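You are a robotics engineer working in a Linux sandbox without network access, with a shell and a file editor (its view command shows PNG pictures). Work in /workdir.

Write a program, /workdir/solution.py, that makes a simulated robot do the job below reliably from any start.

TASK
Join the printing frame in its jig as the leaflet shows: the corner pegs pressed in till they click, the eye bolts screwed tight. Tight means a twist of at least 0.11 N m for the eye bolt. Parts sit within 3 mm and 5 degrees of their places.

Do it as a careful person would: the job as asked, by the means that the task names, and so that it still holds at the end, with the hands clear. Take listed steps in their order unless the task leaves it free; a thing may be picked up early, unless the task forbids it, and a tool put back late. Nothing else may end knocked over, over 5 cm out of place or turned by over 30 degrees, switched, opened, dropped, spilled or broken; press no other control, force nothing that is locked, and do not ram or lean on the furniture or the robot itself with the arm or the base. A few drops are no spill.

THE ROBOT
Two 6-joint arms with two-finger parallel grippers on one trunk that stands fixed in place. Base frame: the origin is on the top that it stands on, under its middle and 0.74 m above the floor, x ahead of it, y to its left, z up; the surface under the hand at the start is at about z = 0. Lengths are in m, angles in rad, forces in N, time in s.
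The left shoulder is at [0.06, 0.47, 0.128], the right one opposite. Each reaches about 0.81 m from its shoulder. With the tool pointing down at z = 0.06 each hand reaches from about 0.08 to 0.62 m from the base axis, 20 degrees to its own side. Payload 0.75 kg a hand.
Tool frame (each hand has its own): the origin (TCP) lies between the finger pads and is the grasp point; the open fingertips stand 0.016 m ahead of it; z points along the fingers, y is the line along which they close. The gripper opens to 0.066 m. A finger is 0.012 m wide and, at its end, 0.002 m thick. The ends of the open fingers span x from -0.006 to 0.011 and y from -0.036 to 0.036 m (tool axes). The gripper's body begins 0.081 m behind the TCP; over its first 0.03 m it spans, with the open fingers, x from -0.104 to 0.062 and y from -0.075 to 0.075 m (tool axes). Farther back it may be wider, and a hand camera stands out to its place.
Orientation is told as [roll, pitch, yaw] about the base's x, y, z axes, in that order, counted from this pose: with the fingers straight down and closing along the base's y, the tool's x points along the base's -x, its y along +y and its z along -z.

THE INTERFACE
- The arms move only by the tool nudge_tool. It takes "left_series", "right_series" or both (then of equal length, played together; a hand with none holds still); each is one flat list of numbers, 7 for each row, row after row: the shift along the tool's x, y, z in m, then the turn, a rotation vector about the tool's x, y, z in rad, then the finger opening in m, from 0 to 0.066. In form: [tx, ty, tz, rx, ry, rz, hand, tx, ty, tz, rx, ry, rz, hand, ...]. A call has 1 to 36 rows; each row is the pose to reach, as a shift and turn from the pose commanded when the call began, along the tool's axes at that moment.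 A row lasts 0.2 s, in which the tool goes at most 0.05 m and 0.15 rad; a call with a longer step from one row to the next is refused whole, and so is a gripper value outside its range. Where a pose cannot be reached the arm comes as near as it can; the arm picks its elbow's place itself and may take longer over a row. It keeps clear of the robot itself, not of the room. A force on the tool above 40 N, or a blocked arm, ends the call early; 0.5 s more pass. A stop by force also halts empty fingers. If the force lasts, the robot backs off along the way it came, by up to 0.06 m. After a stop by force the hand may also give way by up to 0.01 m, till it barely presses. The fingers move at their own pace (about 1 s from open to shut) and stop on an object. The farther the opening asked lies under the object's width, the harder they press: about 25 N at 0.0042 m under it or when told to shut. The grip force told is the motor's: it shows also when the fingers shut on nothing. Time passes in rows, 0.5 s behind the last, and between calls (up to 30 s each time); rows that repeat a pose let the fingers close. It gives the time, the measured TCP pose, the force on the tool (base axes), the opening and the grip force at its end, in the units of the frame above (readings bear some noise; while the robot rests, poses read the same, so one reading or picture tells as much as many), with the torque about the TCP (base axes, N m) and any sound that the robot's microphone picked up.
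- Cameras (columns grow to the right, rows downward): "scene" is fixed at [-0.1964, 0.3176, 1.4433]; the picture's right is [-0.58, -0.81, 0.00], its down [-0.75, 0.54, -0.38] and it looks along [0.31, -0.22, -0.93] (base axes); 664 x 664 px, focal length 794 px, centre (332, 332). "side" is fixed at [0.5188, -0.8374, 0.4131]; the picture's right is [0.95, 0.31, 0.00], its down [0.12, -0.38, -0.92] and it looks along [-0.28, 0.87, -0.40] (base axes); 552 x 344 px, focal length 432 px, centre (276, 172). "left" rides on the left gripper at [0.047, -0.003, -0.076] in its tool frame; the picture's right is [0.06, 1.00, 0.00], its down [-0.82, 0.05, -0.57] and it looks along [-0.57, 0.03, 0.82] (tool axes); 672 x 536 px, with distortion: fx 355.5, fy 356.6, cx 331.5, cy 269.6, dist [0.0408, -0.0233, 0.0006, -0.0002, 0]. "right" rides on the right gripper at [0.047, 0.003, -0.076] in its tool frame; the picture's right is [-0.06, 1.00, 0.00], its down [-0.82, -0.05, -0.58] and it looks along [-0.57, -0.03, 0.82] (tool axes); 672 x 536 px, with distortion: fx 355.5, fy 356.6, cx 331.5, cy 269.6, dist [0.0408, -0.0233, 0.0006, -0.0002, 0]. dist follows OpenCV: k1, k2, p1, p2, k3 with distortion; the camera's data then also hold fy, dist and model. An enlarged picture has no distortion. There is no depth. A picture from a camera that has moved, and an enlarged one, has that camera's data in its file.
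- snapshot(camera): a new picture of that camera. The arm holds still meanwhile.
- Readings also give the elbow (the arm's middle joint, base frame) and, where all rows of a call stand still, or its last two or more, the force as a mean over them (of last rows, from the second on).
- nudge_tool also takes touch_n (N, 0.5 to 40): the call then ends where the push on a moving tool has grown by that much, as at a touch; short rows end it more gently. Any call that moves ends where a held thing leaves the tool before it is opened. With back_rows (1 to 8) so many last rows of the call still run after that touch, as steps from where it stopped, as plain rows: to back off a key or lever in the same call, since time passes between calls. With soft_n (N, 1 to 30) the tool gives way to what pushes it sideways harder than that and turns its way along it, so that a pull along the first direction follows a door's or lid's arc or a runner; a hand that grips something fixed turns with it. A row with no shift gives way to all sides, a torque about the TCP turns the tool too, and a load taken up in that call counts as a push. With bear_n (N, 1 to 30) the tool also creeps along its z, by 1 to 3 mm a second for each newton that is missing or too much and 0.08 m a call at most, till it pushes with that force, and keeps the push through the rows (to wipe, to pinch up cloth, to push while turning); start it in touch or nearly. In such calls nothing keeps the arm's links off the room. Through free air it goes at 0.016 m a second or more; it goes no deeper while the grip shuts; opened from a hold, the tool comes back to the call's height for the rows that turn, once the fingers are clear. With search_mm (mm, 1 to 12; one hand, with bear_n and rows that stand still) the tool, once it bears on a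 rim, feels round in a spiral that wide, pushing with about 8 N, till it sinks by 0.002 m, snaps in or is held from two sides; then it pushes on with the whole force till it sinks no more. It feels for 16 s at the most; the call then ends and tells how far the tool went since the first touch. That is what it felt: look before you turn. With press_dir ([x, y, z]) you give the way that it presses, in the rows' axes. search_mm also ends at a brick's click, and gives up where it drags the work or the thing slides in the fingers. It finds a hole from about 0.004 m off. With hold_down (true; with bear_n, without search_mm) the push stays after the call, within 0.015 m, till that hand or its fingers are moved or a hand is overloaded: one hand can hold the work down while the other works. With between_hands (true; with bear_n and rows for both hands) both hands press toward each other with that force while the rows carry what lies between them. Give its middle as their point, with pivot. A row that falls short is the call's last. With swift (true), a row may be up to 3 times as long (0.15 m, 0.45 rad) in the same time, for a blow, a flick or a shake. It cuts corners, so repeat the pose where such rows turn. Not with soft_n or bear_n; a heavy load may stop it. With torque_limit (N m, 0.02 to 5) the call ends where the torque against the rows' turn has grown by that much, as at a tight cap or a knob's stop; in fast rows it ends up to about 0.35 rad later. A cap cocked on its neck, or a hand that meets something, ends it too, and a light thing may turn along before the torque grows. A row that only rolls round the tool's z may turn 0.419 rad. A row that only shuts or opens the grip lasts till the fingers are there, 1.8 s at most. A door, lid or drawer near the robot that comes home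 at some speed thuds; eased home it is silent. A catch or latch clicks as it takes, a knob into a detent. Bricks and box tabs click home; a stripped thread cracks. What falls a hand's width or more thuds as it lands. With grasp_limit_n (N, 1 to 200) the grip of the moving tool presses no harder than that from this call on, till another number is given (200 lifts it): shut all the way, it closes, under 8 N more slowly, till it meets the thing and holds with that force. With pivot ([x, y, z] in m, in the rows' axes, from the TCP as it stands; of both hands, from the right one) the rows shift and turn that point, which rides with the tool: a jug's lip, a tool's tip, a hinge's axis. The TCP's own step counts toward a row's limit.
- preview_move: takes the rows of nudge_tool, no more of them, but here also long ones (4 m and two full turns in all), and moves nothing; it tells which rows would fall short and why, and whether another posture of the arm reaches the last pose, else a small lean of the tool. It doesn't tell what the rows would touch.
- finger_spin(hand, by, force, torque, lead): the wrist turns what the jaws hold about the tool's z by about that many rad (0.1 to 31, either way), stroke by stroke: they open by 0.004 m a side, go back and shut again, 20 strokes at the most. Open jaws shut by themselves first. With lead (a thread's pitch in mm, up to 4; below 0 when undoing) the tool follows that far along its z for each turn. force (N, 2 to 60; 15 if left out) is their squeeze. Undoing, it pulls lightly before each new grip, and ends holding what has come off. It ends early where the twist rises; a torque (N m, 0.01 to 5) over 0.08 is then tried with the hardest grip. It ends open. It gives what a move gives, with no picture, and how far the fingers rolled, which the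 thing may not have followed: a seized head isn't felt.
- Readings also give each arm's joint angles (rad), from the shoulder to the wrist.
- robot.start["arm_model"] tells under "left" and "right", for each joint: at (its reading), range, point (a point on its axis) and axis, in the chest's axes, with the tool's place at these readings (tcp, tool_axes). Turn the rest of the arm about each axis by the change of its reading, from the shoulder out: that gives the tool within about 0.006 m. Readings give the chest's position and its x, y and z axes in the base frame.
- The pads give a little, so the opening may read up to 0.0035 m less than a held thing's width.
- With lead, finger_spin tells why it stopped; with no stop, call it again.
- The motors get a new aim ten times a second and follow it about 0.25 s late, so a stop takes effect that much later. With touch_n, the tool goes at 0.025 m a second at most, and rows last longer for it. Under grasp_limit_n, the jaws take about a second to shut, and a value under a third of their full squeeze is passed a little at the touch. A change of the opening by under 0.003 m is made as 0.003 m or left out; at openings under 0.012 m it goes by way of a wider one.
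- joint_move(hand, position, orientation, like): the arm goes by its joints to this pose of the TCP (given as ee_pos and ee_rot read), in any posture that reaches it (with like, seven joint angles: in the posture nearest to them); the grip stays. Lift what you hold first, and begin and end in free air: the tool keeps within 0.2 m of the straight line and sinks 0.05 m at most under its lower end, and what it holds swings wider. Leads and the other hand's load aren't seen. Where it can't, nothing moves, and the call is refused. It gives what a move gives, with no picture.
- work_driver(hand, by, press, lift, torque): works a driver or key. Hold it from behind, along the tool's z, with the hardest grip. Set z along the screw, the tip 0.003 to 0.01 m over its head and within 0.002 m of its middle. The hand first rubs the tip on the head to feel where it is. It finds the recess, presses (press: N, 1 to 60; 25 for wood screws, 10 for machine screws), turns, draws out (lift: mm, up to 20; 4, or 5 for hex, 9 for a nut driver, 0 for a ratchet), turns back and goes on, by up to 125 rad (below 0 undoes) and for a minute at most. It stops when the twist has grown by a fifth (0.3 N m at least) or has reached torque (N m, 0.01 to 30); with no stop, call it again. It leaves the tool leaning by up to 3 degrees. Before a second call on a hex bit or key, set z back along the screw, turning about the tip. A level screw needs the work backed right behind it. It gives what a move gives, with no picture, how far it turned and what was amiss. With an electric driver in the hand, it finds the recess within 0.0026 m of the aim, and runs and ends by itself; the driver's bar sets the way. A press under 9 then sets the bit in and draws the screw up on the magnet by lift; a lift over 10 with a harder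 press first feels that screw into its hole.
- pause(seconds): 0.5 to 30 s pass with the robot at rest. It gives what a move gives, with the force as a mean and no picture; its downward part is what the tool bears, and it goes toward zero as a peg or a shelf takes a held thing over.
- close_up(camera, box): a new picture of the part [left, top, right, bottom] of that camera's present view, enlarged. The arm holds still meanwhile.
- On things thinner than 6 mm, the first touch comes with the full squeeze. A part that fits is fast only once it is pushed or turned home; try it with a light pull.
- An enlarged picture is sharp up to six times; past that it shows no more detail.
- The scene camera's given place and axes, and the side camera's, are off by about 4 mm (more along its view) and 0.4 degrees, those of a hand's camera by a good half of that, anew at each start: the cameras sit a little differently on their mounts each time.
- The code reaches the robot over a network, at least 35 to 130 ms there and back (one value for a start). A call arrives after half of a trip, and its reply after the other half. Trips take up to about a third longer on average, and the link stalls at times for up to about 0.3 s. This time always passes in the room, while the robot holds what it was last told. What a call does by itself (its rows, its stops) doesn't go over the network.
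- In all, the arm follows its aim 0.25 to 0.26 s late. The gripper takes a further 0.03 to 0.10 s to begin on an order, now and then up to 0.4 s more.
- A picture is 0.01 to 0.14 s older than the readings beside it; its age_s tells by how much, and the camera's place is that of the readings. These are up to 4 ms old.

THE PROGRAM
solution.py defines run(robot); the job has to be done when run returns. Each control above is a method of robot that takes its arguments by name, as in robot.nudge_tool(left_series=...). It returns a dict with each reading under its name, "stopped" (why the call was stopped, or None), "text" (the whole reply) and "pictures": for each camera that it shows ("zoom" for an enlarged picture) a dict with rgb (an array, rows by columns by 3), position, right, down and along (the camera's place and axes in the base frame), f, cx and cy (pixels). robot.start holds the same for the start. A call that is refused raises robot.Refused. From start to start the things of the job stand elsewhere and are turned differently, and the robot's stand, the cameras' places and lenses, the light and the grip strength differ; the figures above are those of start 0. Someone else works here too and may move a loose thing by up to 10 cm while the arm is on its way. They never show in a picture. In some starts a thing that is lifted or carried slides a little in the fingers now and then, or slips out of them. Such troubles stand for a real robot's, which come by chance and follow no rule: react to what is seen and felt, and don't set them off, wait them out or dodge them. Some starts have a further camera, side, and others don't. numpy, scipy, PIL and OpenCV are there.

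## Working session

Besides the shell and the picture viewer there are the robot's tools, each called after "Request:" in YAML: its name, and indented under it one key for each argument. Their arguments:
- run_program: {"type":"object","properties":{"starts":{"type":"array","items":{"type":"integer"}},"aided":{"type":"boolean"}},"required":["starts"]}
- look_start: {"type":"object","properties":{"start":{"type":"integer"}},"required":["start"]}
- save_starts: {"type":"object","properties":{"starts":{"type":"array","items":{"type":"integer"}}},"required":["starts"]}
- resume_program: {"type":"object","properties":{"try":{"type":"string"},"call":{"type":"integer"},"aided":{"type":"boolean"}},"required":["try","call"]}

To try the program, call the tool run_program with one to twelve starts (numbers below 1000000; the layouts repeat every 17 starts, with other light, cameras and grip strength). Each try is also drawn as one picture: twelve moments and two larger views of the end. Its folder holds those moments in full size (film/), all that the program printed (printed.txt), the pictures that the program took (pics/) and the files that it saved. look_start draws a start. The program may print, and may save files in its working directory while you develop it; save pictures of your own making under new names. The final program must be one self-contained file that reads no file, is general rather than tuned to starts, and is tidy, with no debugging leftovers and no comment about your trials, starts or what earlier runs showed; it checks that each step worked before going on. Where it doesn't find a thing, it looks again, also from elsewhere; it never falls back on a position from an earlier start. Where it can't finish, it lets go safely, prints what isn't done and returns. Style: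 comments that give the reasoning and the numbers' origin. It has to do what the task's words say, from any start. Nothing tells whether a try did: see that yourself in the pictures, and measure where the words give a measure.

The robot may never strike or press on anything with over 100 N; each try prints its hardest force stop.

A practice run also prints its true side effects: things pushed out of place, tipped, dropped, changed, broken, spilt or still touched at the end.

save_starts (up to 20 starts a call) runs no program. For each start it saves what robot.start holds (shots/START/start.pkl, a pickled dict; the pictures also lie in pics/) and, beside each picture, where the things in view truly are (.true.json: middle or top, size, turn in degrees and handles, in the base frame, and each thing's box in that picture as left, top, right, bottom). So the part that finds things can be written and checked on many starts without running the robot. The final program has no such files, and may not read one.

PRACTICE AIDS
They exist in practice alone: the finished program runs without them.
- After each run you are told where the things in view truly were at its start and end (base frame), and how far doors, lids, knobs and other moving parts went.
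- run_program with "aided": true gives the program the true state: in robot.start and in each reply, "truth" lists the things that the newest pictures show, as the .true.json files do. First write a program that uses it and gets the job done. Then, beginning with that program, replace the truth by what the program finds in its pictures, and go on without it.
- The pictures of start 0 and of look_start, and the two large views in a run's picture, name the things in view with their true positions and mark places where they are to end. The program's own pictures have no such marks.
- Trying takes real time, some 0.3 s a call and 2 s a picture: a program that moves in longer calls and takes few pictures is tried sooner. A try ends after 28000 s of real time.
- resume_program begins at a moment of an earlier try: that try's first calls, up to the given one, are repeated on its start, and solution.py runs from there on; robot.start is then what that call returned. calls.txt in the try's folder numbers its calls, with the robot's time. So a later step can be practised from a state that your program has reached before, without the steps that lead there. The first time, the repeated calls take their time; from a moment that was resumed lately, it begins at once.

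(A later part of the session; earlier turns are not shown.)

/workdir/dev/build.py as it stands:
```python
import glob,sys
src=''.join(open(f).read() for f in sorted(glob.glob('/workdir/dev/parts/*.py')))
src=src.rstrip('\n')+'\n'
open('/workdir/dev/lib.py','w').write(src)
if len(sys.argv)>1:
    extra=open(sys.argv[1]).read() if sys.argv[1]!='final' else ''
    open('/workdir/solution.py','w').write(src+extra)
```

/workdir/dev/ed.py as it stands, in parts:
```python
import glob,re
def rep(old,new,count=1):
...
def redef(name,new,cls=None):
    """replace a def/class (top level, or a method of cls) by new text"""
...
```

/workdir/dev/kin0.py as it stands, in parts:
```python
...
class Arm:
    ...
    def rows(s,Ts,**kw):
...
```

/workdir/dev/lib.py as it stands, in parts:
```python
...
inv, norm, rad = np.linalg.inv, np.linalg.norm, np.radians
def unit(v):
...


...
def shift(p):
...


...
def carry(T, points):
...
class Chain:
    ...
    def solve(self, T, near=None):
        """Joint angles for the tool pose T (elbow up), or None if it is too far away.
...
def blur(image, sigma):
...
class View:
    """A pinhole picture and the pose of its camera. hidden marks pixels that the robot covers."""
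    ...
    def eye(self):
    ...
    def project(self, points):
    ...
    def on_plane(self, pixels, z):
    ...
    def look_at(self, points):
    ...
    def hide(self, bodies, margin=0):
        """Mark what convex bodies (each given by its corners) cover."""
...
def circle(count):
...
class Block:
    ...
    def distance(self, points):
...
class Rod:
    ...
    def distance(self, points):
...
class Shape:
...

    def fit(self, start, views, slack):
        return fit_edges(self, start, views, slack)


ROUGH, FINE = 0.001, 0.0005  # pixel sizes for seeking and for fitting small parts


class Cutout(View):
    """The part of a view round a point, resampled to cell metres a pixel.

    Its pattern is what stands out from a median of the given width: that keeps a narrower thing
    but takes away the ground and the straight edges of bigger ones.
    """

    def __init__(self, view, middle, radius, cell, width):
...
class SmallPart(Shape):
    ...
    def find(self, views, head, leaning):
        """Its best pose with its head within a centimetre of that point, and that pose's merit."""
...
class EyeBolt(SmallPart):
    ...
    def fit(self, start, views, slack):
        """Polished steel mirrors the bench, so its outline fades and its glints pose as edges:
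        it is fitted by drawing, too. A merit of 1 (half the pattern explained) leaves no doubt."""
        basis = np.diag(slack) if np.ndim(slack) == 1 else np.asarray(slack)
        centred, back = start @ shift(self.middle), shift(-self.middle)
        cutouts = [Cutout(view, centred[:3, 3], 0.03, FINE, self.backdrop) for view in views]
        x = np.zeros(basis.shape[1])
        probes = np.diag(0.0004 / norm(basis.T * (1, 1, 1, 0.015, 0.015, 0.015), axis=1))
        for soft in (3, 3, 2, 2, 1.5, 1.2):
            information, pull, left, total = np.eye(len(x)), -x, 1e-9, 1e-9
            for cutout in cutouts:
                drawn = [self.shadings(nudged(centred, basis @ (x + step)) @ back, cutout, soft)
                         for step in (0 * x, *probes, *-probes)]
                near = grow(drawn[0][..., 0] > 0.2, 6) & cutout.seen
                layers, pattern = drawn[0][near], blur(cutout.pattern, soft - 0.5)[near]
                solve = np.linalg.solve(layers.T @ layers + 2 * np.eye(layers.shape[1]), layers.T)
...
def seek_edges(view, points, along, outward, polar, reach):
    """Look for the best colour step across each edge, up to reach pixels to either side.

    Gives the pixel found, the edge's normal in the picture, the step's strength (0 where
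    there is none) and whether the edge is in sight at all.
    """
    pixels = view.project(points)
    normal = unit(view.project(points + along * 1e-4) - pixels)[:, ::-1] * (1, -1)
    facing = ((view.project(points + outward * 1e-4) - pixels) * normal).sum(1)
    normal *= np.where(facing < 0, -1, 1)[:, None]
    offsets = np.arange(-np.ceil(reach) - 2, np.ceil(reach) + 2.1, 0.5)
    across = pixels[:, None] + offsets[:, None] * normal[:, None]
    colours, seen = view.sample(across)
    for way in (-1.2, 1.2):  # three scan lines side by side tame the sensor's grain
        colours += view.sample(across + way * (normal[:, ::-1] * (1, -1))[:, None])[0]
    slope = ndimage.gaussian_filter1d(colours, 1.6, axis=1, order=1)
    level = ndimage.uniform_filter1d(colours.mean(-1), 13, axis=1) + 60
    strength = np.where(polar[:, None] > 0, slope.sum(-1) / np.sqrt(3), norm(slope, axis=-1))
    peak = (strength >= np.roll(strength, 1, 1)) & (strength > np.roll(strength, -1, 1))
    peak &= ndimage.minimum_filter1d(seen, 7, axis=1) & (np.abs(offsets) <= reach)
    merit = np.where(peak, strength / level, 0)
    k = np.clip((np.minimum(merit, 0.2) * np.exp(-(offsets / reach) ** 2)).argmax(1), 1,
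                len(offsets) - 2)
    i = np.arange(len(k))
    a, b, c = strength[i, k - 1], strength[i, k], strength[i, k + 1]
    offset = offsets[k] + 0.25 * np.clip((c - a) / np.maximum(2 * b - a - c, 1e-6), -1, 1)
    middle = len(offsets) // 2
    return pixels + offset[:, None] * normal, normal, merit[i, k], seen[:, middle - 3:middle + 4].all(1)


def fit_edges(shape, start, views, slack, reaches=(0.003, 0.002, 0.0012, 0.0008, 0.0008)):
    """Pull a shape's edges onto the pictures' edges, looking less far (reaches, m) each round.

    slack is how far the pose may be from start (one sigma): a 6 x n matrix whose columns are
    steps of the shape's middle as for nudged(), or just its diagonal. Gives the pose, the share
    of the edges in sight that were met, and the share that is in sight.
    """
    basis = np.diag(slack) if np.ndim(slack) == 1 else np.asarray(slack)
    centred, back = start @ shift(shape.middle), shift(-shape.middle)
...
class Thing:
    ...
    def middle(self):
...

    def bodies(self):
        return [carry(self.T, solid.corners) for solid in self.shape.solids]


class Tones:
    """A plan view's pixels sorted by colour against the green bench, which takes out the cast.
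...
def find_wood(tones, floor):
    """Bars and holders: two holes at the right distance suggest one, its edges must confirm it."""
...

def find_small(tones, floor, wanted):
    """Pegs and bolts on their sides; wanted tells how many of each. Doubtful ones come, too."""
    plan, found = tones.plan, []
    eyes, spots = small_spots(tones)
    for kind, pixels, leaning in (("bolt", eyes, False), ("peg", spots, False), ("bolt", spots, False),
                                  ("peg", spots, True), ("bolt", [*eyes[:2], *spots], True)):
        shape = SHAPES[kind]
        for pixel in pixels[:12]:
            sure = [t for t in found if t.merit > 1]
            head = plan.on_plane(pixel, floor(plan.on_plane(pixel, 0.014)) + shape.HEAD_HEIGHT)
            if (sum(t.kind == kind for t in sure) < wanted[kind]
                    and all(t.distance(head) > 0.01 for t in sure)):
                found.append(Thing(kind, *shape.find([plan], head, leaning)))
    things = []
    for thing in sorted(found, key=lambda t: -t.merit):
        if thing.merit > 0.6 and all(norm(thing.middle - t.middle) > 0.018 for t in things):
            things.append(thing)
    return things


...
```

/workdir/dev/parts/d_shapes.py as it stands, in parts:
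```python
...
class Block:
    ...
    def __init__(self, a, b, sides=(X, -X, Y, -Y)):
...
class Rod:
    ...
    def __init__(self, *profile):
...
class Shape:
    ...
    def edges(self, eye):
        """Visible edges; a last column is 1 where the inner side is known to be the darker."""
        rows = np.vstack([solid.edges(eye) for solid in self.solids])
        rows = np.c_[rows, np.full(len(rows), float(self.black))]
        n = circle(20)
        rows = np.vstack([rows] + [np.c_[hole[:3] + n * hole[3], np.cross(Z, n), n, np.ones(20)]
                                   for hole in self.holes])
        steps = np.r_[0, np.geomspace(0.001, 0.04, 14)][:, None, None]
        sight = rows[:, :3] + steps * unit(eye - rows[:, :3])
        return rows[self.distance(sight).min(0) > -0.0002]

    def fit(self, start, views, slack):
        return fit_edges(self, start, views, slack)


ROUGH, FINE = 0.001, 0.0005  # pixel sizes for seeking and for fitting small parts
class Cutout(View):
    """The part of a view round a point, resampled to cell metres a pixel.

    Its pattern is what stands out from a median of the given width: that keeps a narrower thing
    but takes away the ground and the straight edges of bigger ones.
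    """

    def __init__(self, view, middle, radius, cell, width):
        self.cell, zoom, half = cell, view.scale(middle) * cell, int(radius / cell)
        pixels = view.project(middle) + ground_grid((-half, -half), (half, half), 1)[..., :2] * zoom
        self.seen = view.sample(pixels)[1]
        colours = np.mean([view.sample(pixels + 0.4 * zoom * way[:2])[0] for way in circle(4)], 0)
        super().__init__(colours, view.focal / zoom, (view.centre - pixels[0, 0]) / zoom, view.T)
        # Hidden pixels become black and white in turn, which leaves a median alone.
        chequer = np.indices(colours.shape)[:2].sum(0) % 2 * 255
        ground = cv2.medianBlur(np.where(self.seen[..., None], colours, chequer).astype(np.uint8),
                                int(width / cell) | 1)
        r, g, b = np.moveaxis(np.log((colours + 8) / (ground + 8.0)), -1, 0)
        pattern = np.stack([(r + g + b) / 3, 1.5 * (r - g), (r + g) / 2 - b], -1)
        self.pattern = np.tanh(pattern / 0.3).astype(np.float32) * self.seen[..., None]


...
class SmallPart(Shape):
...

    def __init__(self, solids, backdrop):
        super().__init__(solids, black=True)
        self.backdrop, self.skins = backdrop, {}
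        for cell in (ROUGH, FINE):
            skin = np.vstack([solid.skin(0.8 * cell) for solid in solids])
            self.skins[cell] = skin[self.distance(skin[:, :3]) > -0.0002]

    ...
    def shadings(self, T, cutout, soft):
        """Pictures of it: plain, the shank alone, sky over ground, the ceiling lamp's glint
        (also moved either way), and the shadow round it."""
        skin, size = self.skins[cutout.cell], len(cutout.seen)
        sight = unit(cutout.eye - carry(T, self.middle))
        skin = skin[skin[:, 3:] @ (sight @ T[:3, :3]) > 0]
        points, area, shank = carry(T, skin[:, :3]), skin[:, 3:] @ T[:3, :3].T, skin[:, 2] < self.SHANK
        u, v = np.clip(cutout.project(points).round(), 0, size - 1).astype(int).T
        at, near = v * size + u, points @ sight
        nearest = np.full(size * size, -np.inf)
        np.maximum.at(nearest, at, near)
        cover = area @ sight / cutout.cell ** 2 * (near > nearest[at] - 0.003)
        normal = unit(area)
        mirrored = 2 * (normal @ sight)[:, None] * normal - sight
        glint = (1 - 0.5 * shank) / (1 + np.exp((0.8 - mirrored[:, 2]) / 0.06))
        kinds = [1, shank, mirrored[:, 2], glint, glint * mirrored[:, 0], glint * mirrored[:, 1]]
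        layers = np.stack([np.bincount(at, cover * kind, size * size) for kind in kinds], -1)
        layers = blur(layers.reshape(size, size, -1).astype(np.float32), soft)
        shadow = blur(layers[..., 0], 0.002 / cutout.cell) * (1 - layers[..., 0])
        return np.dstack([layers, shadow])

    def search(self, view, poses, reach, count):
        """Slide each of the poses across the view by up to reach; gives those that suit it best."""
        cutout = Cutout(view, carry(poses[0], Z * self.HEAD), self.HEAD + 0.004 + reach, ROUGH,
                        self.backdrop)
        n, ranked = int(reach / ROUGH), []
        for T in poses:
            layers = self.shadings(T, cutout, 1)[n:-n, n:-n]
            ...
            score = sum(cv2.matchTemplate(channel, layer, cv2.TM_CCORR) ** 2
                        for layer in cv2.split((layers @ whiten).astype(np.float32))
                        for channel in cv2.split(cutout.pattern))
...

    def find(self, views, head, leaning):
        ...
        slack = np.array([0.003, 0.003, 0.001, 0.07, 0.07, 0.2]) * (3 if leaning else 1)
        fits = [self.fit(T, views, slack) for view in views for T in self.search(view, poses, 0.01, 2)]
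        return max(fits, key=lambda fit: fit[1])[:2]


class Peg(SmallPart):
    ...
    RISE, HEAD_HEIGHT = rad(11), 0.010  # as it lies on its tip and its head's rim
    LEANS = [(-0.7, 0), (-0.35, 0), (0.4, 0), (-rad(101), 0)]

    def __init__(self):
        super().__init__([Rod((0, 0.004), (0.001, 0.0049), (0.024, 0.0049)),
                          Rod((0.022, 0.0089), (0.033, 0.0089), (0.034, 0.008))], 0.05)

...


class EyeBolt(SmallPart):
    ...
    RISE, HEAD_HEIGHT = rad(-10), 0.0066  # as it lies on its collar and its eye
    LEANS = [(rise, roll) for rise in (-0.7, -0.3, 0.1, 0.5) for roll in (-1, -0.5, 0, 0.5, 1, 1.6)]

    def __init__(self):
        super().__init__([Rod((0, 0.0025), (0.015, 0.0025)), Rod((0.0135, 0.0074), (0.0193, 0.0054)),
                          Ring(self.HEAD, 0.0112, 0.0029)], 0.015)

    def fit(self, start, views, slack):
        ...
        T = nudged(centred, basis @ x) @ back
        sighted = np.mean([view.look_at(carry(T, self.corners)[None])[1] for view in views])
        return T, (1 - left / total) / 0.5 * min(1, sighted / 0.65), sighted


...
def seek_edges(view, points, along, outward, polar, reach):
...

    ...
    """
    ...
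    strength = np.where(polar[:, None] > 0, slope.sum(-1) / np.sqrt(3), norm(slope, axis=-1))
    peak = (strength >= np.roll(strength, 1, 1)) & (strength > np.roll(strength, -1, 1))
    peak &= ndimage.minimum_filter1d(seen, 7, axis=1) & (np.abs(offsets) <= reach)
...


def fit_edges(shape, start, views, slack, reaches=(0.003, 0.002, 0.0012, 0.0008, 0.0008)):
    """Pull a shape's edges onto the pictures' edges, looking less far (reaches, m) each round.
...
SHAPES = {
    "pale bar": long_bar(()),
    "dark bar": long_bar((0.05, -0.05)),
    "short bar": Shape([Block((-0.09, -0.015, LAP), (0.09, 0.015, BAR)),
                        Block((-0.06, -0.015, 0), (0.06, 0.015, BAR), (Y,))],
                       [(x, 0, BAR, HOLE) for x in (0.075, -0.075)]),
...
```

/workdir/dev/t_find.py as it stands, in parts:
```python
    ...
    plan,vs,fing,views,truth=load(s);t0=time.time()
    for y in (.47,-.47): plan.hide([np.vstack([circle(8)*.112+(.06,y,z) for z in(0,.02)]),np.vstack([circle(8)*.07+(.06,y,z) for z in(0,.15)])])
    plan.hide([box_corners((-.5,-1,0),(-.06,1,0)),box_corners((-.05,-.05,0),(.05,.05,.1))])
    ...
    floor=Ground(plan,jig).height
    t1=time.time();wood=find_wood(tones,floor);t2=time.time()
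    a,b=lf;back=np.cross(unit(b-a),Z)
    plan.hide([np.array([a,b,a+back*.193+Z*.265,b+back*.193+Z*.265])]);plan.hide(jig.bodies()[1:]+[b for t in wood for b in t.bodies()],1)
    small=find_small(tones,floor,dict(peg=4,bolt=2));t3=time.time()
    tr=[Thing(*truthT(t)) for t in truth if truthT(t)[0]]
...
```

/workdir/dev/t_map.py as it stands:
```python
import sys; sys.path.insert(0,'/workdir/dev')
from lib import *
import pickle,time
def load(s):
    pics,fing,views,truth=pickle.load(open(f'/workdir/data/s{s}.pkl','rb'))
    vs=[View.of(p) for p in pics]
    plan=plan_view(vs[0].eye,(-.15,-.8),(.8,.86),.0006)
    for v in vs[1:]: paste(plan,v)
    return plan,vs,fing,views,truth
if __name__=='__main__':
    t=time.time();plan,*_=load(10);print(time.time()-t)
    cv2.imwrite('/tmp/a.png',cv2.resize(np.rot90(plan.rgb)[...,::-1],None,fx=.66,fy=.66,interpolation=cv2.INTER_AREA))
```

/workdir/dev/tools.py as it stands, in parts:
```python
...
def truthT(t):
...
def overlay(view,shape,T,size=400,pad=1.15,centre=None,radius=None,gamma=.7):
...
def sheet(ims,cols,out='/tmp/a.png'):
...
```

View /tmp/a.png

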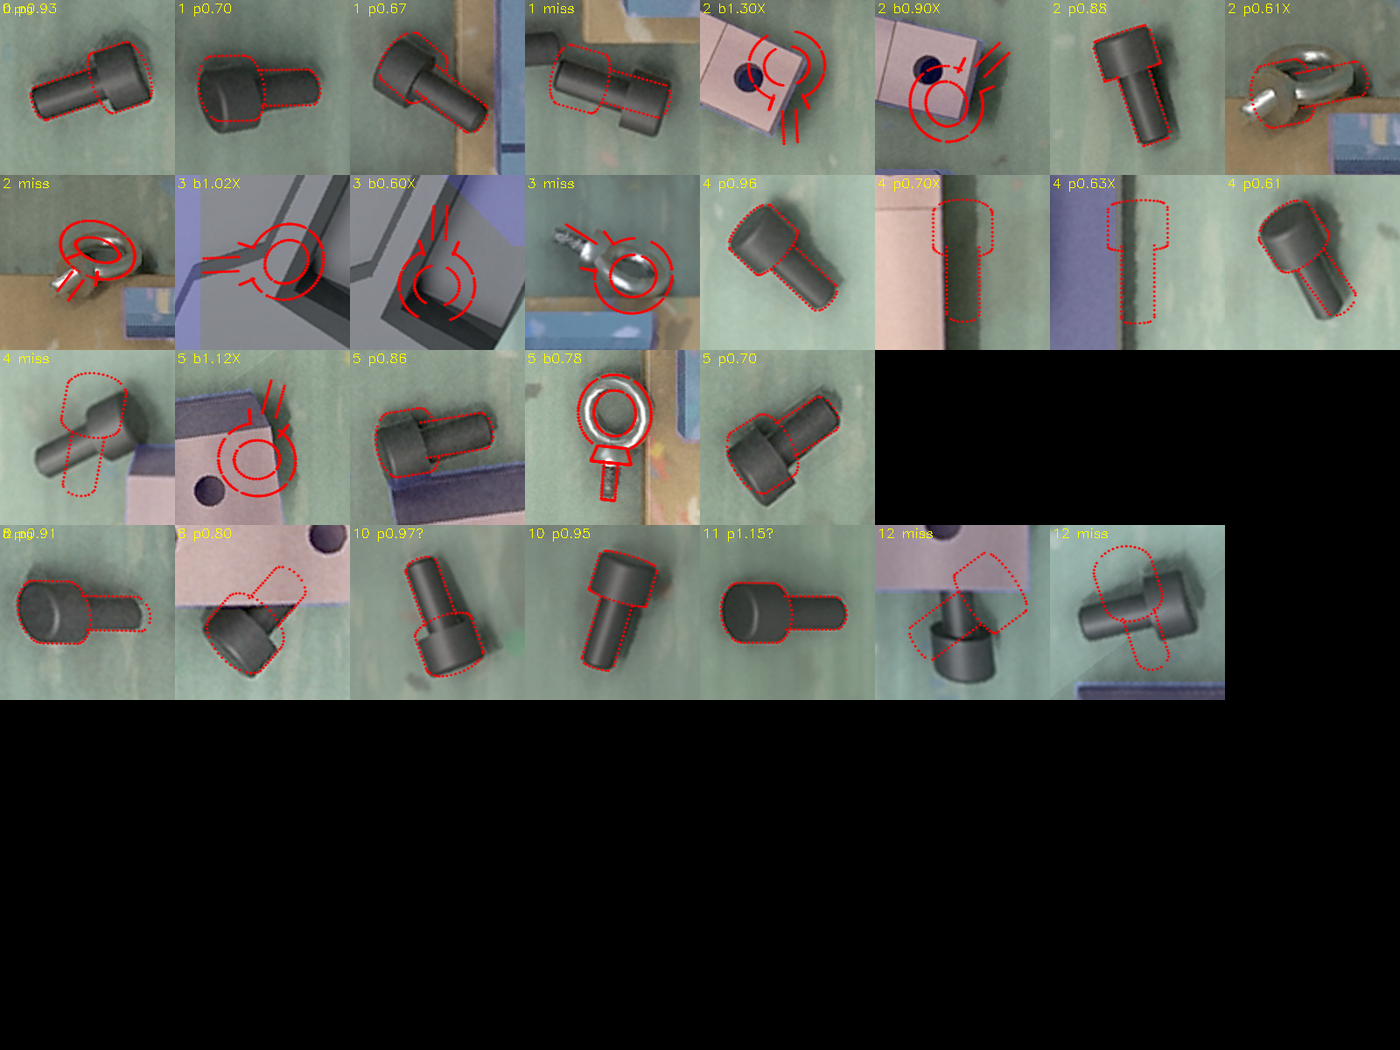

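```bash
cd /workdir/dev; cat > /tmp/e.py <<'E'
from ed import *
rep('''    slope = ndimage.gaussian_filter1d(colours, 1.6, axis=1, order=1)
    level = ndimage.uniform_filter1d(colours.mean(-1), 13, axis=1) + 60
    strength = np.where(polar[:, None] > 0, slope.sum(-1) / np.sqrt(3), norm(slope, axis=-1))
''','''    logs = np.log(colours + 60)
    light = logs.mean(-1, keepdims=True)
    # Shadows are dark, too, but keep their ground's hue: so leaving a dark thing's hue counts.
    hue = ndimage.gaussian_filter1d(logs - light, 1, axis=1)
    inner = np.median(hue[:, (offsets < -1) & (offsets > -4)], axis=(0, 1))
    logs = np.dstack([logs, 0.7 * light[..., 0] + 8 * np.minimum(norm(hue - inner, axis=-1), 0.2)])
    slope = ndimage.gaussian_filter1d(logs, 1.6, axis=1, order=1)
    strength = np.where(polar[:, None] > 0, slope[..., 3], norm(slope[..., :3], axis=-1))
''')
rep("np.where(peak, strength / level, 0)","np.where(peak, strength, 0)")
rep("def find_small(tones, floor, wanted):","def find_small(tones, floor, wanted, others):")
rep('''                found.append(Thing(kind, *shape.find([plan], head, leaning)))''','''                thing = Thing(kind, *shape.find([plan], head, leaning))
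                if not any(thing.overlaps(other) for other in others):
                    found.append(thing)''')
rep('''    def bodies(self):
        return [carry(self.T, solid''','''    def overlaps(self, other):
        return other.distance(carry(self.T, self.shape.corners)).min() < -0.005

    def bodies(self):
        return [carry(self.T, solid''')
s=open('t_find.py').read().replace("dict(peg=4,bolt=2))","dict(peg=4,bolt=2),wood+[jig])").replace("    t1=time.time();wood=find_wood(tones,floor);t2=time.time()\n","").replace("]);plan.hide(jig","]);tones=Tones(plan);t1=time.time();wood=find_wood(tones,floor);t2=time.time();plan.hide(jig").replace("    o=[]\n","    o=[(t.kind,t.middle.round(2)) for t in wood if norm(near(t,off).middle+off-t.middle)>.01]\n").replace("np.vstack([circle(8)*.07+(.06,y,z) for z in(0,.15)])","np.vstack([circle(8)*.07+(.06,y,0),circle(8)*.06+(.04,y,.2),circle(8)*.06+(-.05,y*.89,.43)]),np.vstack([circle(8)*.06+(-.05,y*.89,.43),circle(8)*.12+(-.32,y*.62,.43),circle(8)*.12+(-.32,y*.62,.2)])");open('t_find.py','w').write(s)
E
./py /tmp/e.py; ./py build.py; rm /tmp/f?.png
(./py t_find.py 1 0 1 2 3 4 5 6 > /tmp/l1.txt 2>&1 & ./py t_find.py 2 7 8 9 10 11 12 13 14 > /tmp/l2.txt 2>&1; wait); cat /tmp/l1.txt /tmp/l2.txt; ./py -c "
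import cv2,numpy as np,glob;cv2.imwrite('/tmp/a.png',np.vstack([cv2.imread(f) for f in sorted(glob.glob('/tmp/f?.png'))]))"
```

```text
0 6 b1.43 b1.39 p1.08 p1.02 p1.01 p0.93 p0.73X 2 1.6 2.2 15.2
1 6 b1.42 b1.33 p1.01 p0.88 MISSpeg MISSpeg 2 1.3 1.9 18.4
2 6 b1.33 b1.30X p1.01 p1.00 p0.97 b0.92X p0.83 MISSbolt 2 1.2 1.6 21.9
3 6 b1.51 b1.15X p1.09 p1.06 p1.05 b0.84X b0.77X b0.76X b0.69X p0.68X p0.60X MISSpeg MISSbolt 2 1.3 1.8 41.9
4 7 ('short bar', array([0.37, 0.03, 0.02])) b1.26 b1.06 p1.02 p0.75 p0.72X p0.65? p0.63X MISSpeg 2 1.2 1.3 22.0
5 6 b1.25 p1.02 b1.01 p0.95 b0.85X b0.79X b0.75X p0.75 p0.67X MISSpeg 2 1.1 1.9 45.7
6 6 ('short bar', array([0.3 , 0.28, 0.01])) b1.38 p1.14 b1.12 p1.11 p1.10 p1.10 2 1.7 1.8 3.3
7 6 b1.48 b1.41 p1.21 p1.09 p1.00 p0.98 2 1.5 2.1 16.3
8 6 b1.44 b1.22 p1.02 p0.99 p0.92 p0.80X p0.63X MISSpeg 2 1.3 2.0 21.2
9 6 b1.44 b1.21 p1.14 p1.07 p1.05 p0.98 2 1.2 1.7 13.8
10 6 b1.17 b1.01 p1.01 p0.97? p0.90 p0.89 p0.63X 2 1.3 1.5 20.7
11 6 b1.59 b1.19 p1.13 p1.08? p1.08 p1.02 2 1.3 2.6 3.4
12 6 b1.24 b1.19 p1.02 p1.01 p0.60? MISSpeg 2 1.3 3.1 20.0
13 6 b1.52 b1.19 p1.05 p1.02 p0.97 p0.89 2 1.3 1.5 21.4
14 6 b1.35 b1.18 p1.01 p0.90 p0.80 p0.79 p0.67X 2 1.2 2.0 27.0
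```

View /tmp/a.png

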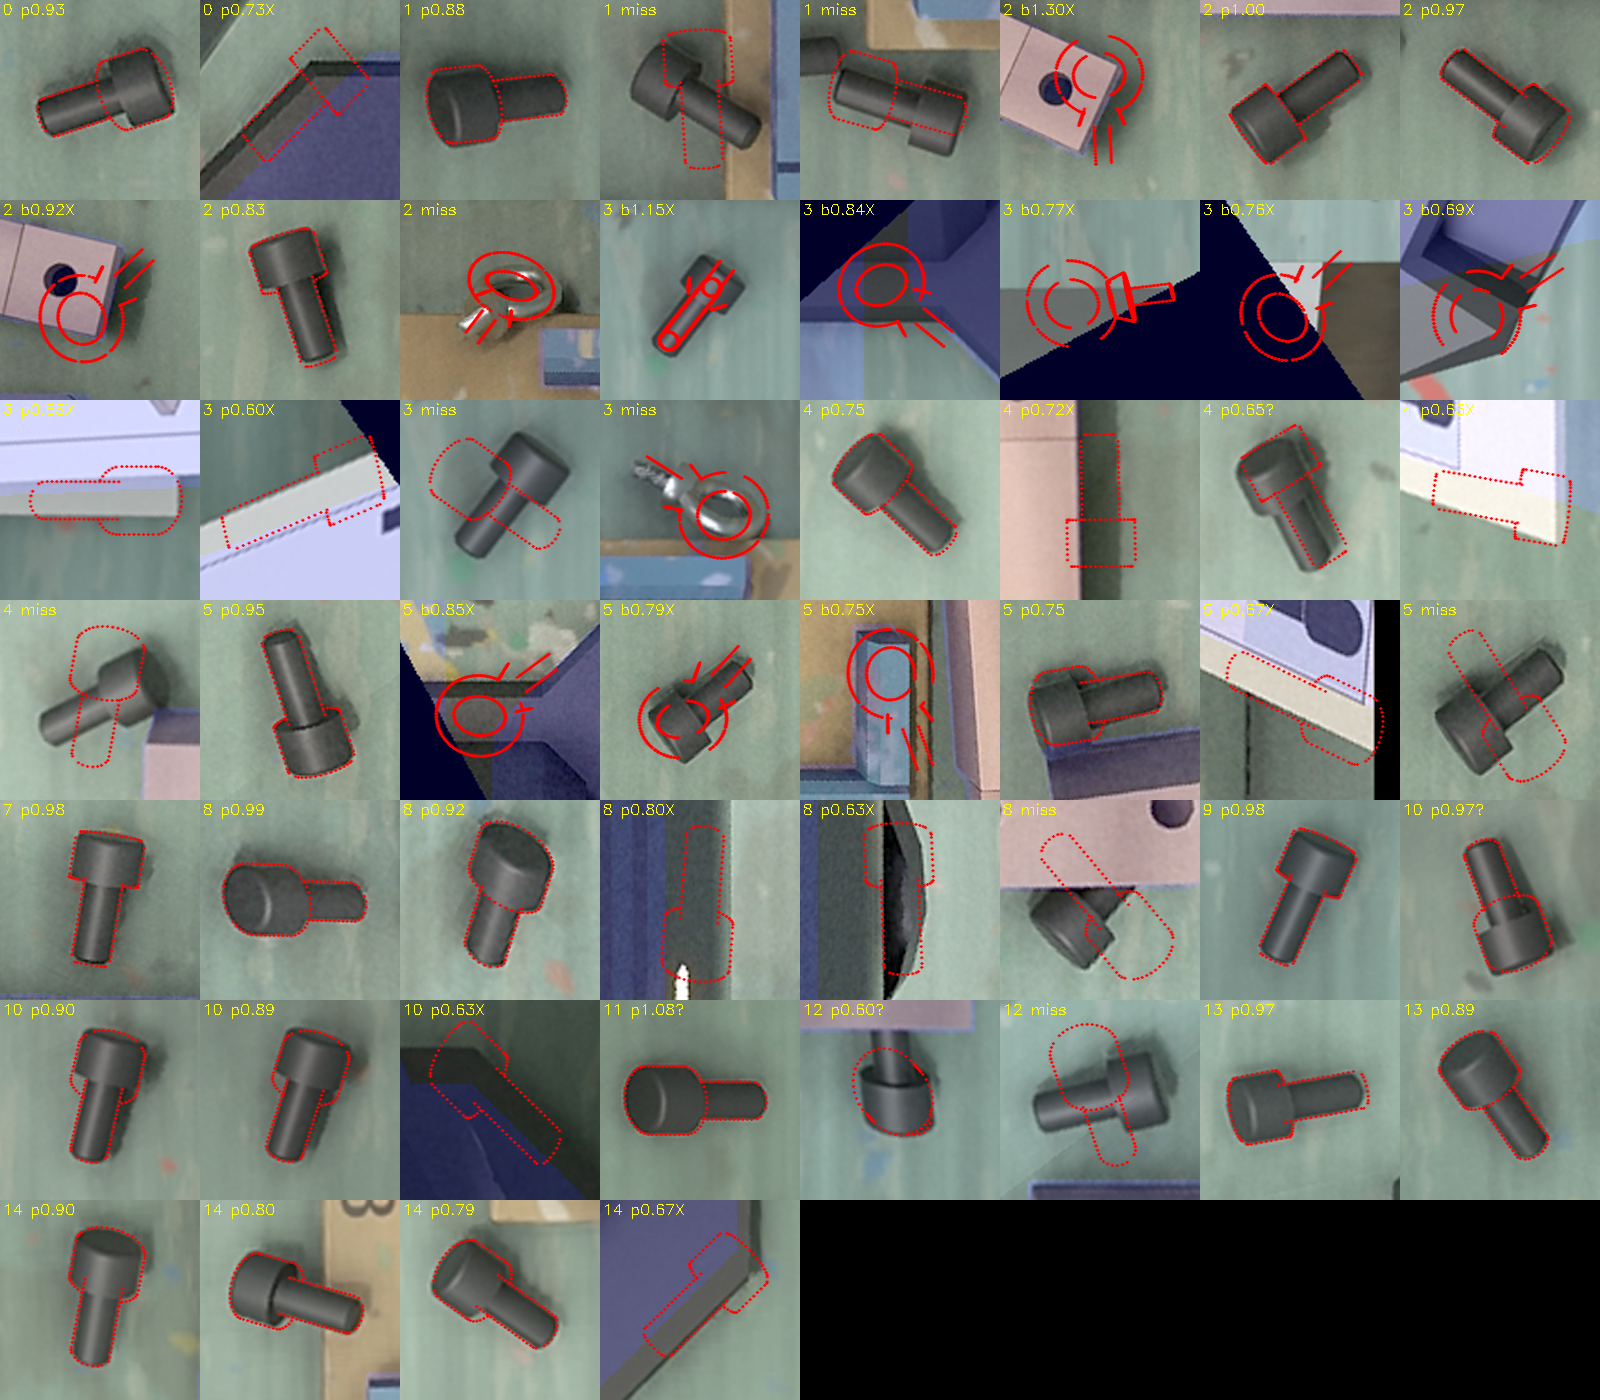

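```bash
cd /workdir/dev; cat > t_cache.py <<'E'
from tools import *
found=pickle.load(open('/workdir/data/found.pkl','rb'));out=[]
for s in range(15):
    plan,vs,fing,views,truth=load(s)
    tr=[Thing(*truthT(t)) for t in truth if truthT(t)[0]];wood=[Thing(*t) for t in found[s][2] if t[0] not in SMALL]
    near=lambda t:min([u for u in tr if u.kind==t.kind],key=lambda u:norm(u.middle-t.middle))
    off=np.median([t.middle-near(t).middle for t in wood],0)
    plan.hide(Thing('jig',found[s][0]).bodies()[1:]+[b for t in wood for b in t.bodies()],1)
    for u in tr:
        if u.kind in SMALL:
            v=plan;x,y=np.maximum(v.project(u.middle+off).astype(int)-100,0);c=View(v.rgb[y:y+200,x:x+200].copy(),v.focal,v.centre-(x,y),v.T);c.hidden=v.hidden[y:y+200,x:x+200].copy();out.append((s,u.kind,shift(off)@u.T,c))
pickle.dump(out,open('/workdir/data/plancrops.pkl','wb'))
E
./py t_cache.py; cat > /tmp/v.py <<'E'
from tools import *
C=pickle.load(open('/workdir/data/plancrops.pkl','rb'));ims=[]
for s,k,T,v in C:
    if s not in(1,2,3,4,5,12): continue
    rgb=v.rgb[50:150,50:150];l=np.log(blur(rgb.astype('f4'),.7)+5);g=l[...,1]-(l[...,0]+l[...,2])/2;w=l[...,0]-l[...,2]
    ims+=[cv2.resize(x,None,fx=1.35,fy=1.35) for x in(rgb,np.clip(np.dstack([128+w*250,60+g*1200,60+g*1200]),0,255).astype('u1'))]
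sheet(ims,12)
E
./py /tmp/v.py
```

```text
(no output)
```

View /tmp/a.png

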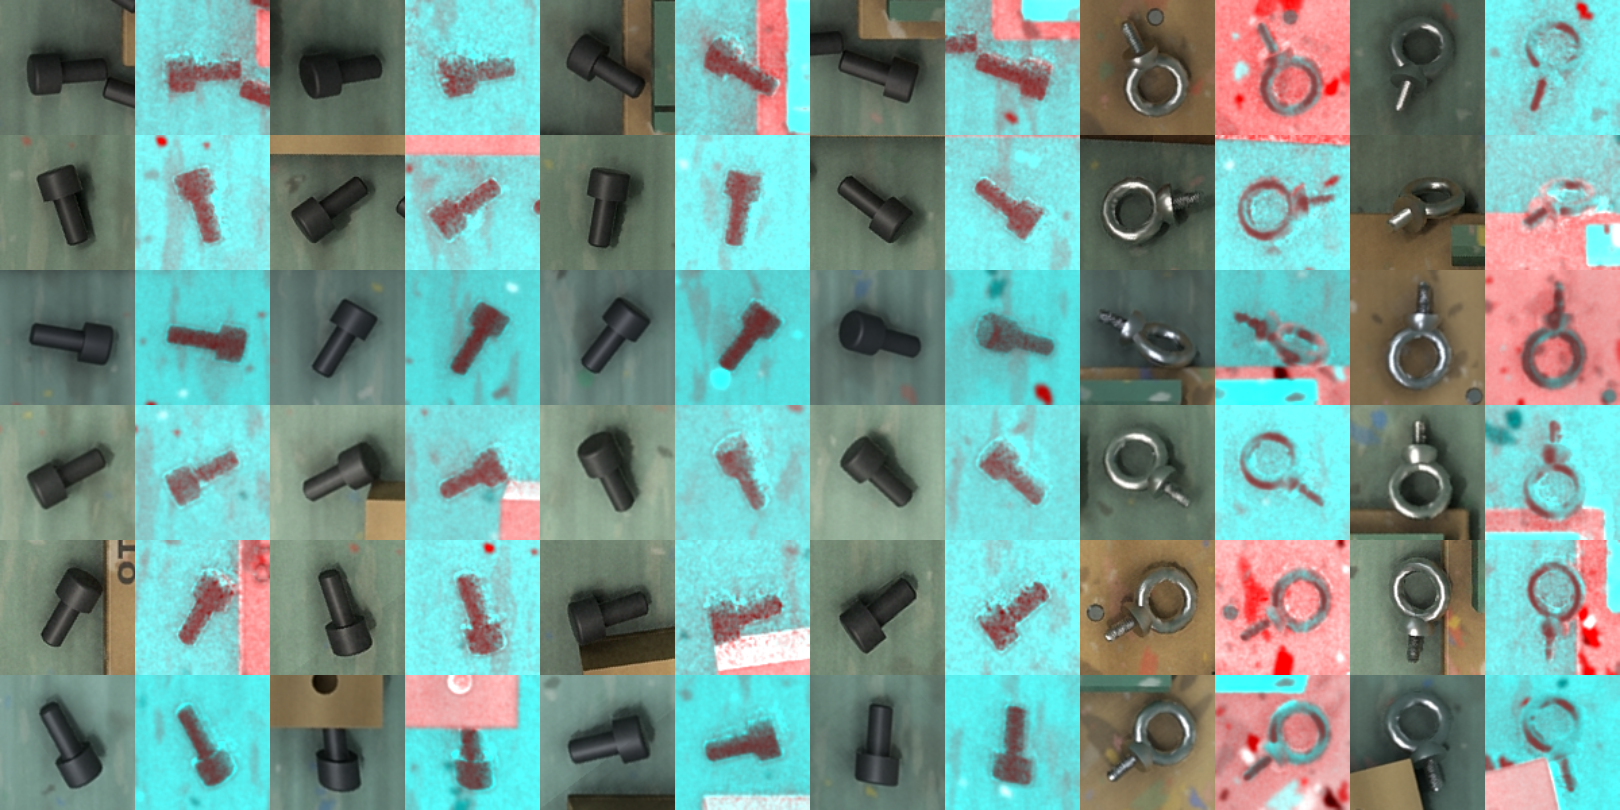

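```bash
cd /workdir/dev; cat > /tmp/e.py <<'E'
from ed import *
s=open('parts/d_shapes.py').read();a=s.index("    logs = np.log(colours + 60)");b=s.index("    peak = (strength")
s=s[:a]+'''    slope = ndimage.gaussian_filter1d(np.log(colours + 60), 1.6, axis=1, order=1)
    strength = np.where(polar[:, None] > 0, slope.sum(-1) / np.sqrt(3), norm(slope, axis=-1))
'''+s[b:]
open('parts/d_shapes.py','w').write(s)
rep("def __init__(self, view, middle, radius, cell, width):","def __init__(self, view, middle, radius, cell, width, contrast):")
rep("np.tanh(pattern / 0.3)","np.tanh(pattern / contrast)")
rep("    but takes away the ground and the straight edges of bigger ones.\n","    but takes away the ground and the straight edges of bigger ones. Its unit is contrast, a\n    difference of logarithms, and larger differences count for little more.\n")
rep("    def __init__(self, solids, backdrop):","    def __init__(self, solids):")
rep("self.backdrop, self.skins = backdrop, {}","self.skins = {}")
rep("self.backdrop)","*self.BACKDROP)",2)
rep("(0.034, 0.008))], 0.05)","(0.034, 0.008))])");rep("0.0029)], 0.015)","0.0029)])")
rep("    LEANS = [(-0.7, 0)","    BACKDROP, SHADINGS = (0.05, 1.0), [0, 3]\n    LEANS = [(-0.7, 0)")
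rep("    LEANS = [(rise, roll)","    BACKDROP, SHADINGS = (0.015, 0.3), list(range(7))\n    LEANS = [(rise, roll)")
rep("return np.dstack([layers, shadow])","return np.dstack([layers, shadow])[..., self.SHADINGS]")
rep('''        steps = np.r_[0, np.geomspace(0.001, 0.04, 14)][:, None, None]
        sight = rows[:, :3] + steps * unit(eye - rows[:, :3])''','''        steps = np.r_[0, np.geomspace(0.001, 0.04, 14)]
        if self.black:  # black on black doesn't show either
            steps = np.r_[steps, -steps]
        sight = rows[:, :3] + steps[:, None, None] * unit(eye - rows[:, :3])''')
rep("fit_edges(self, start, views, slack)\n        return T, met /","fit_edges(self, start, views, slack, (0.002, 0.0015, 0.001, 0.0008))\n        return T, met /")
rep("self.search(view, poses, 0.01, 2)","self.search(view, poses, 0.01, 3)")
rep("cv2.split((layers @ whiten).astype(np.float32))","cv2.split(np.ascontiguousarray(layers @ whiten, np.float32))")
rep("* min(1, sighted / 0.65), sighted","* min(1, sighted / 0.75) ** 2, sighted")
rep("sighted = np.mean([view.look_at(carry(T, self.corners)[None])[1] for view in views])","sighted = np.mean([c.look_at(carry(T, self.skins[ROUGH][None, :, :3]))[1] for c in views])")
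E
./py /tmp/e.py; ./py build.py; cat > t_small.py <<'E'
from tools import *
C=pickle.load(open('/workdir/data/plancrops.pkl','rb'));R=[]
for s,k,T0,v in C:
    sh=SHAPES[k];h=carry(T0,sh.middle if k=='peg' else Z*sh.HEAD)
    if k=='peg':
        c=v.project(h).astype(int);w=blur(np.where(v.hidden,99,v.rgb.mean(-1)),8)[c[1]-18:c[1]+18,c[0]-18:c[0]+18];h=v.on_plane(np.array(cv2.minMaxLoc(w)[2])+c-18,.01)
    T,m=sh.find([v],h,False)
    if m<1: T,m=max((T,m),sh.find([v],h,True),key=lambda f:f[1])
    R.append((m,cv2.putText(overlay(v,sh,T,200,1.3),f'{s} {m:.2f}',(2,14),0,.5,(255,255,0))))
R.sort(key=lambda r:r[0]);print(np.round([r[0] for r in R],2));sheet([r[1] for r in R[:16]],8)
E
time ./py t_small.py
```

```text
[0.56 0.59 0.62 0.63 0.65 0.67 0.68 0.7  0.7  0.71 0.71 0.76 0.78 0.83
 0.83 0.91 0.92 0.96 0.97 1.   1.   1.01 1.03 1.06 1.06 1.12 1.12 1.15
 1.15 1.15 1.15 1.16 1.17 1.17 1.18 1.18 1.19 1.19 1.19 1.19 1.19 1.19
 1.19 1.19 1.19 1.2  1.2  1.21 1.21 1.21 1.21 1.22 1.22 1.22 1.22 1.22
 1.22 1.22 1.23 1.23 1.23 1.23 1.24 1.24 1.24 1.24 1.24 1.24 1.24 1.25
 1.25 1.25 1.25 1.25 1.25 1.25 1.34 1.34 1.36 1.38 1.39 1.41 1.41 1.43
 1.43 1.44 1.49 1.52 1.52 1.59]
real	1m11.056s
user	1m5.557s
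sys	0m0.889s
```

View /tmp/a.png

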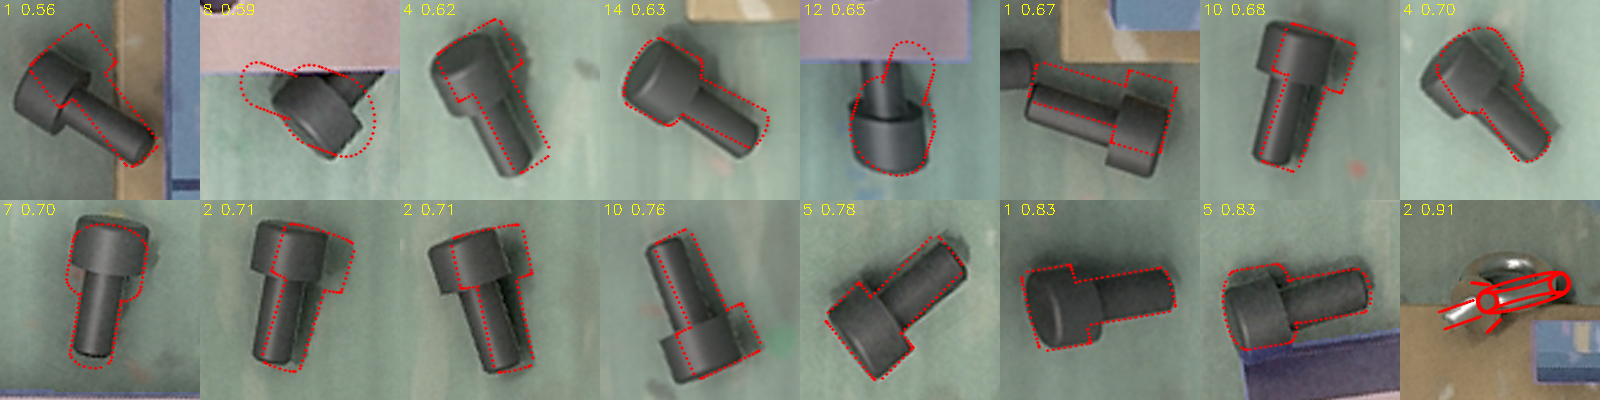

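```bash
cd /workdir/dev; cat > /tmp/e.py <<'E'
from ed import *
rep("(0.05, 1.0), [0, 3]","(0.05, (1.0, 0.22, 0.5)), [0, 3]")
redef('fit','''
    def fit(self, start, views, slack):
        """Black plastic has a crisp outline. A merit of 1 (80 % of it met) leaves no doubt.

        The fit may settle on the shadow's edge instead, so a poor one is begun again near by.
        """
        fits = []
        for step in (np.zeros(3), *circle(6) @ views[0].T[:3, :3].T * 0.0025):
            T, met, sighted = fit_edges(self, start, views, slack, first=step)
            fits.append((T, met / 0.8 * min(1, sighted / 0.5), sighted))
            if fits[-1][1] > 1.1:
                break
        return max(fits, key=lambda fit: fit[1])
''','Peg')
rep("reaches=(0.003, 0.002, 0.0012, 0.0008, 0.0008)):","reaches=(0.003, 0.002, 0.0012, 0.0008, 0.0008), first=(0, 0, 0)):")
rep('''    x = np.zeros(basis.shape[1])
    for reach in reaches:''','''    x = np.linalg.solve(basis[:3].T @ basis[:3] + 1e-6 * np.eye(basis.shape[1]), basis[:3].T @ first)
    for reach in reaches:''')
E
./py /tmp/e.py; ./py build.py; time ./py t_small.py
```

```text
[0.62 0.91 0.91 0.92 0.93 0.99 1.   1.01 1.03 1.04 1.04 1.06 1.09 1.11
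 1.11 1.11 1.11 1.12 1.12 1.13 1.14 1.15 1.15 1.15 1.15 1.15 1.16 1.16
 1.16 1.16 1.16 1.17 1.18 1.18 1.19 1.19 1.19 1.19 1.19 1.19 1.19 1.19
 1.2  1.2  1.21 1.21 1.21 1.21 1.21 1.22 1.22 1.22 1.22 1.23 1.23 1.23
 1.23 1.23 1.24 1.24 1.24 1.24 1.24 1.24 1.24 1.24 1.24 1.24 1.25 1.25
 1.25 1.25 1.25 1.25 1.25 1.25 1.34 1.34 1.36 1.38 1.39 1.41 1.41 1.43
 1.43 1.44 1.49 1.52 1.52 1.59]
real	1m13.468s
user	1m8.386s
sys	0m0.821s
```

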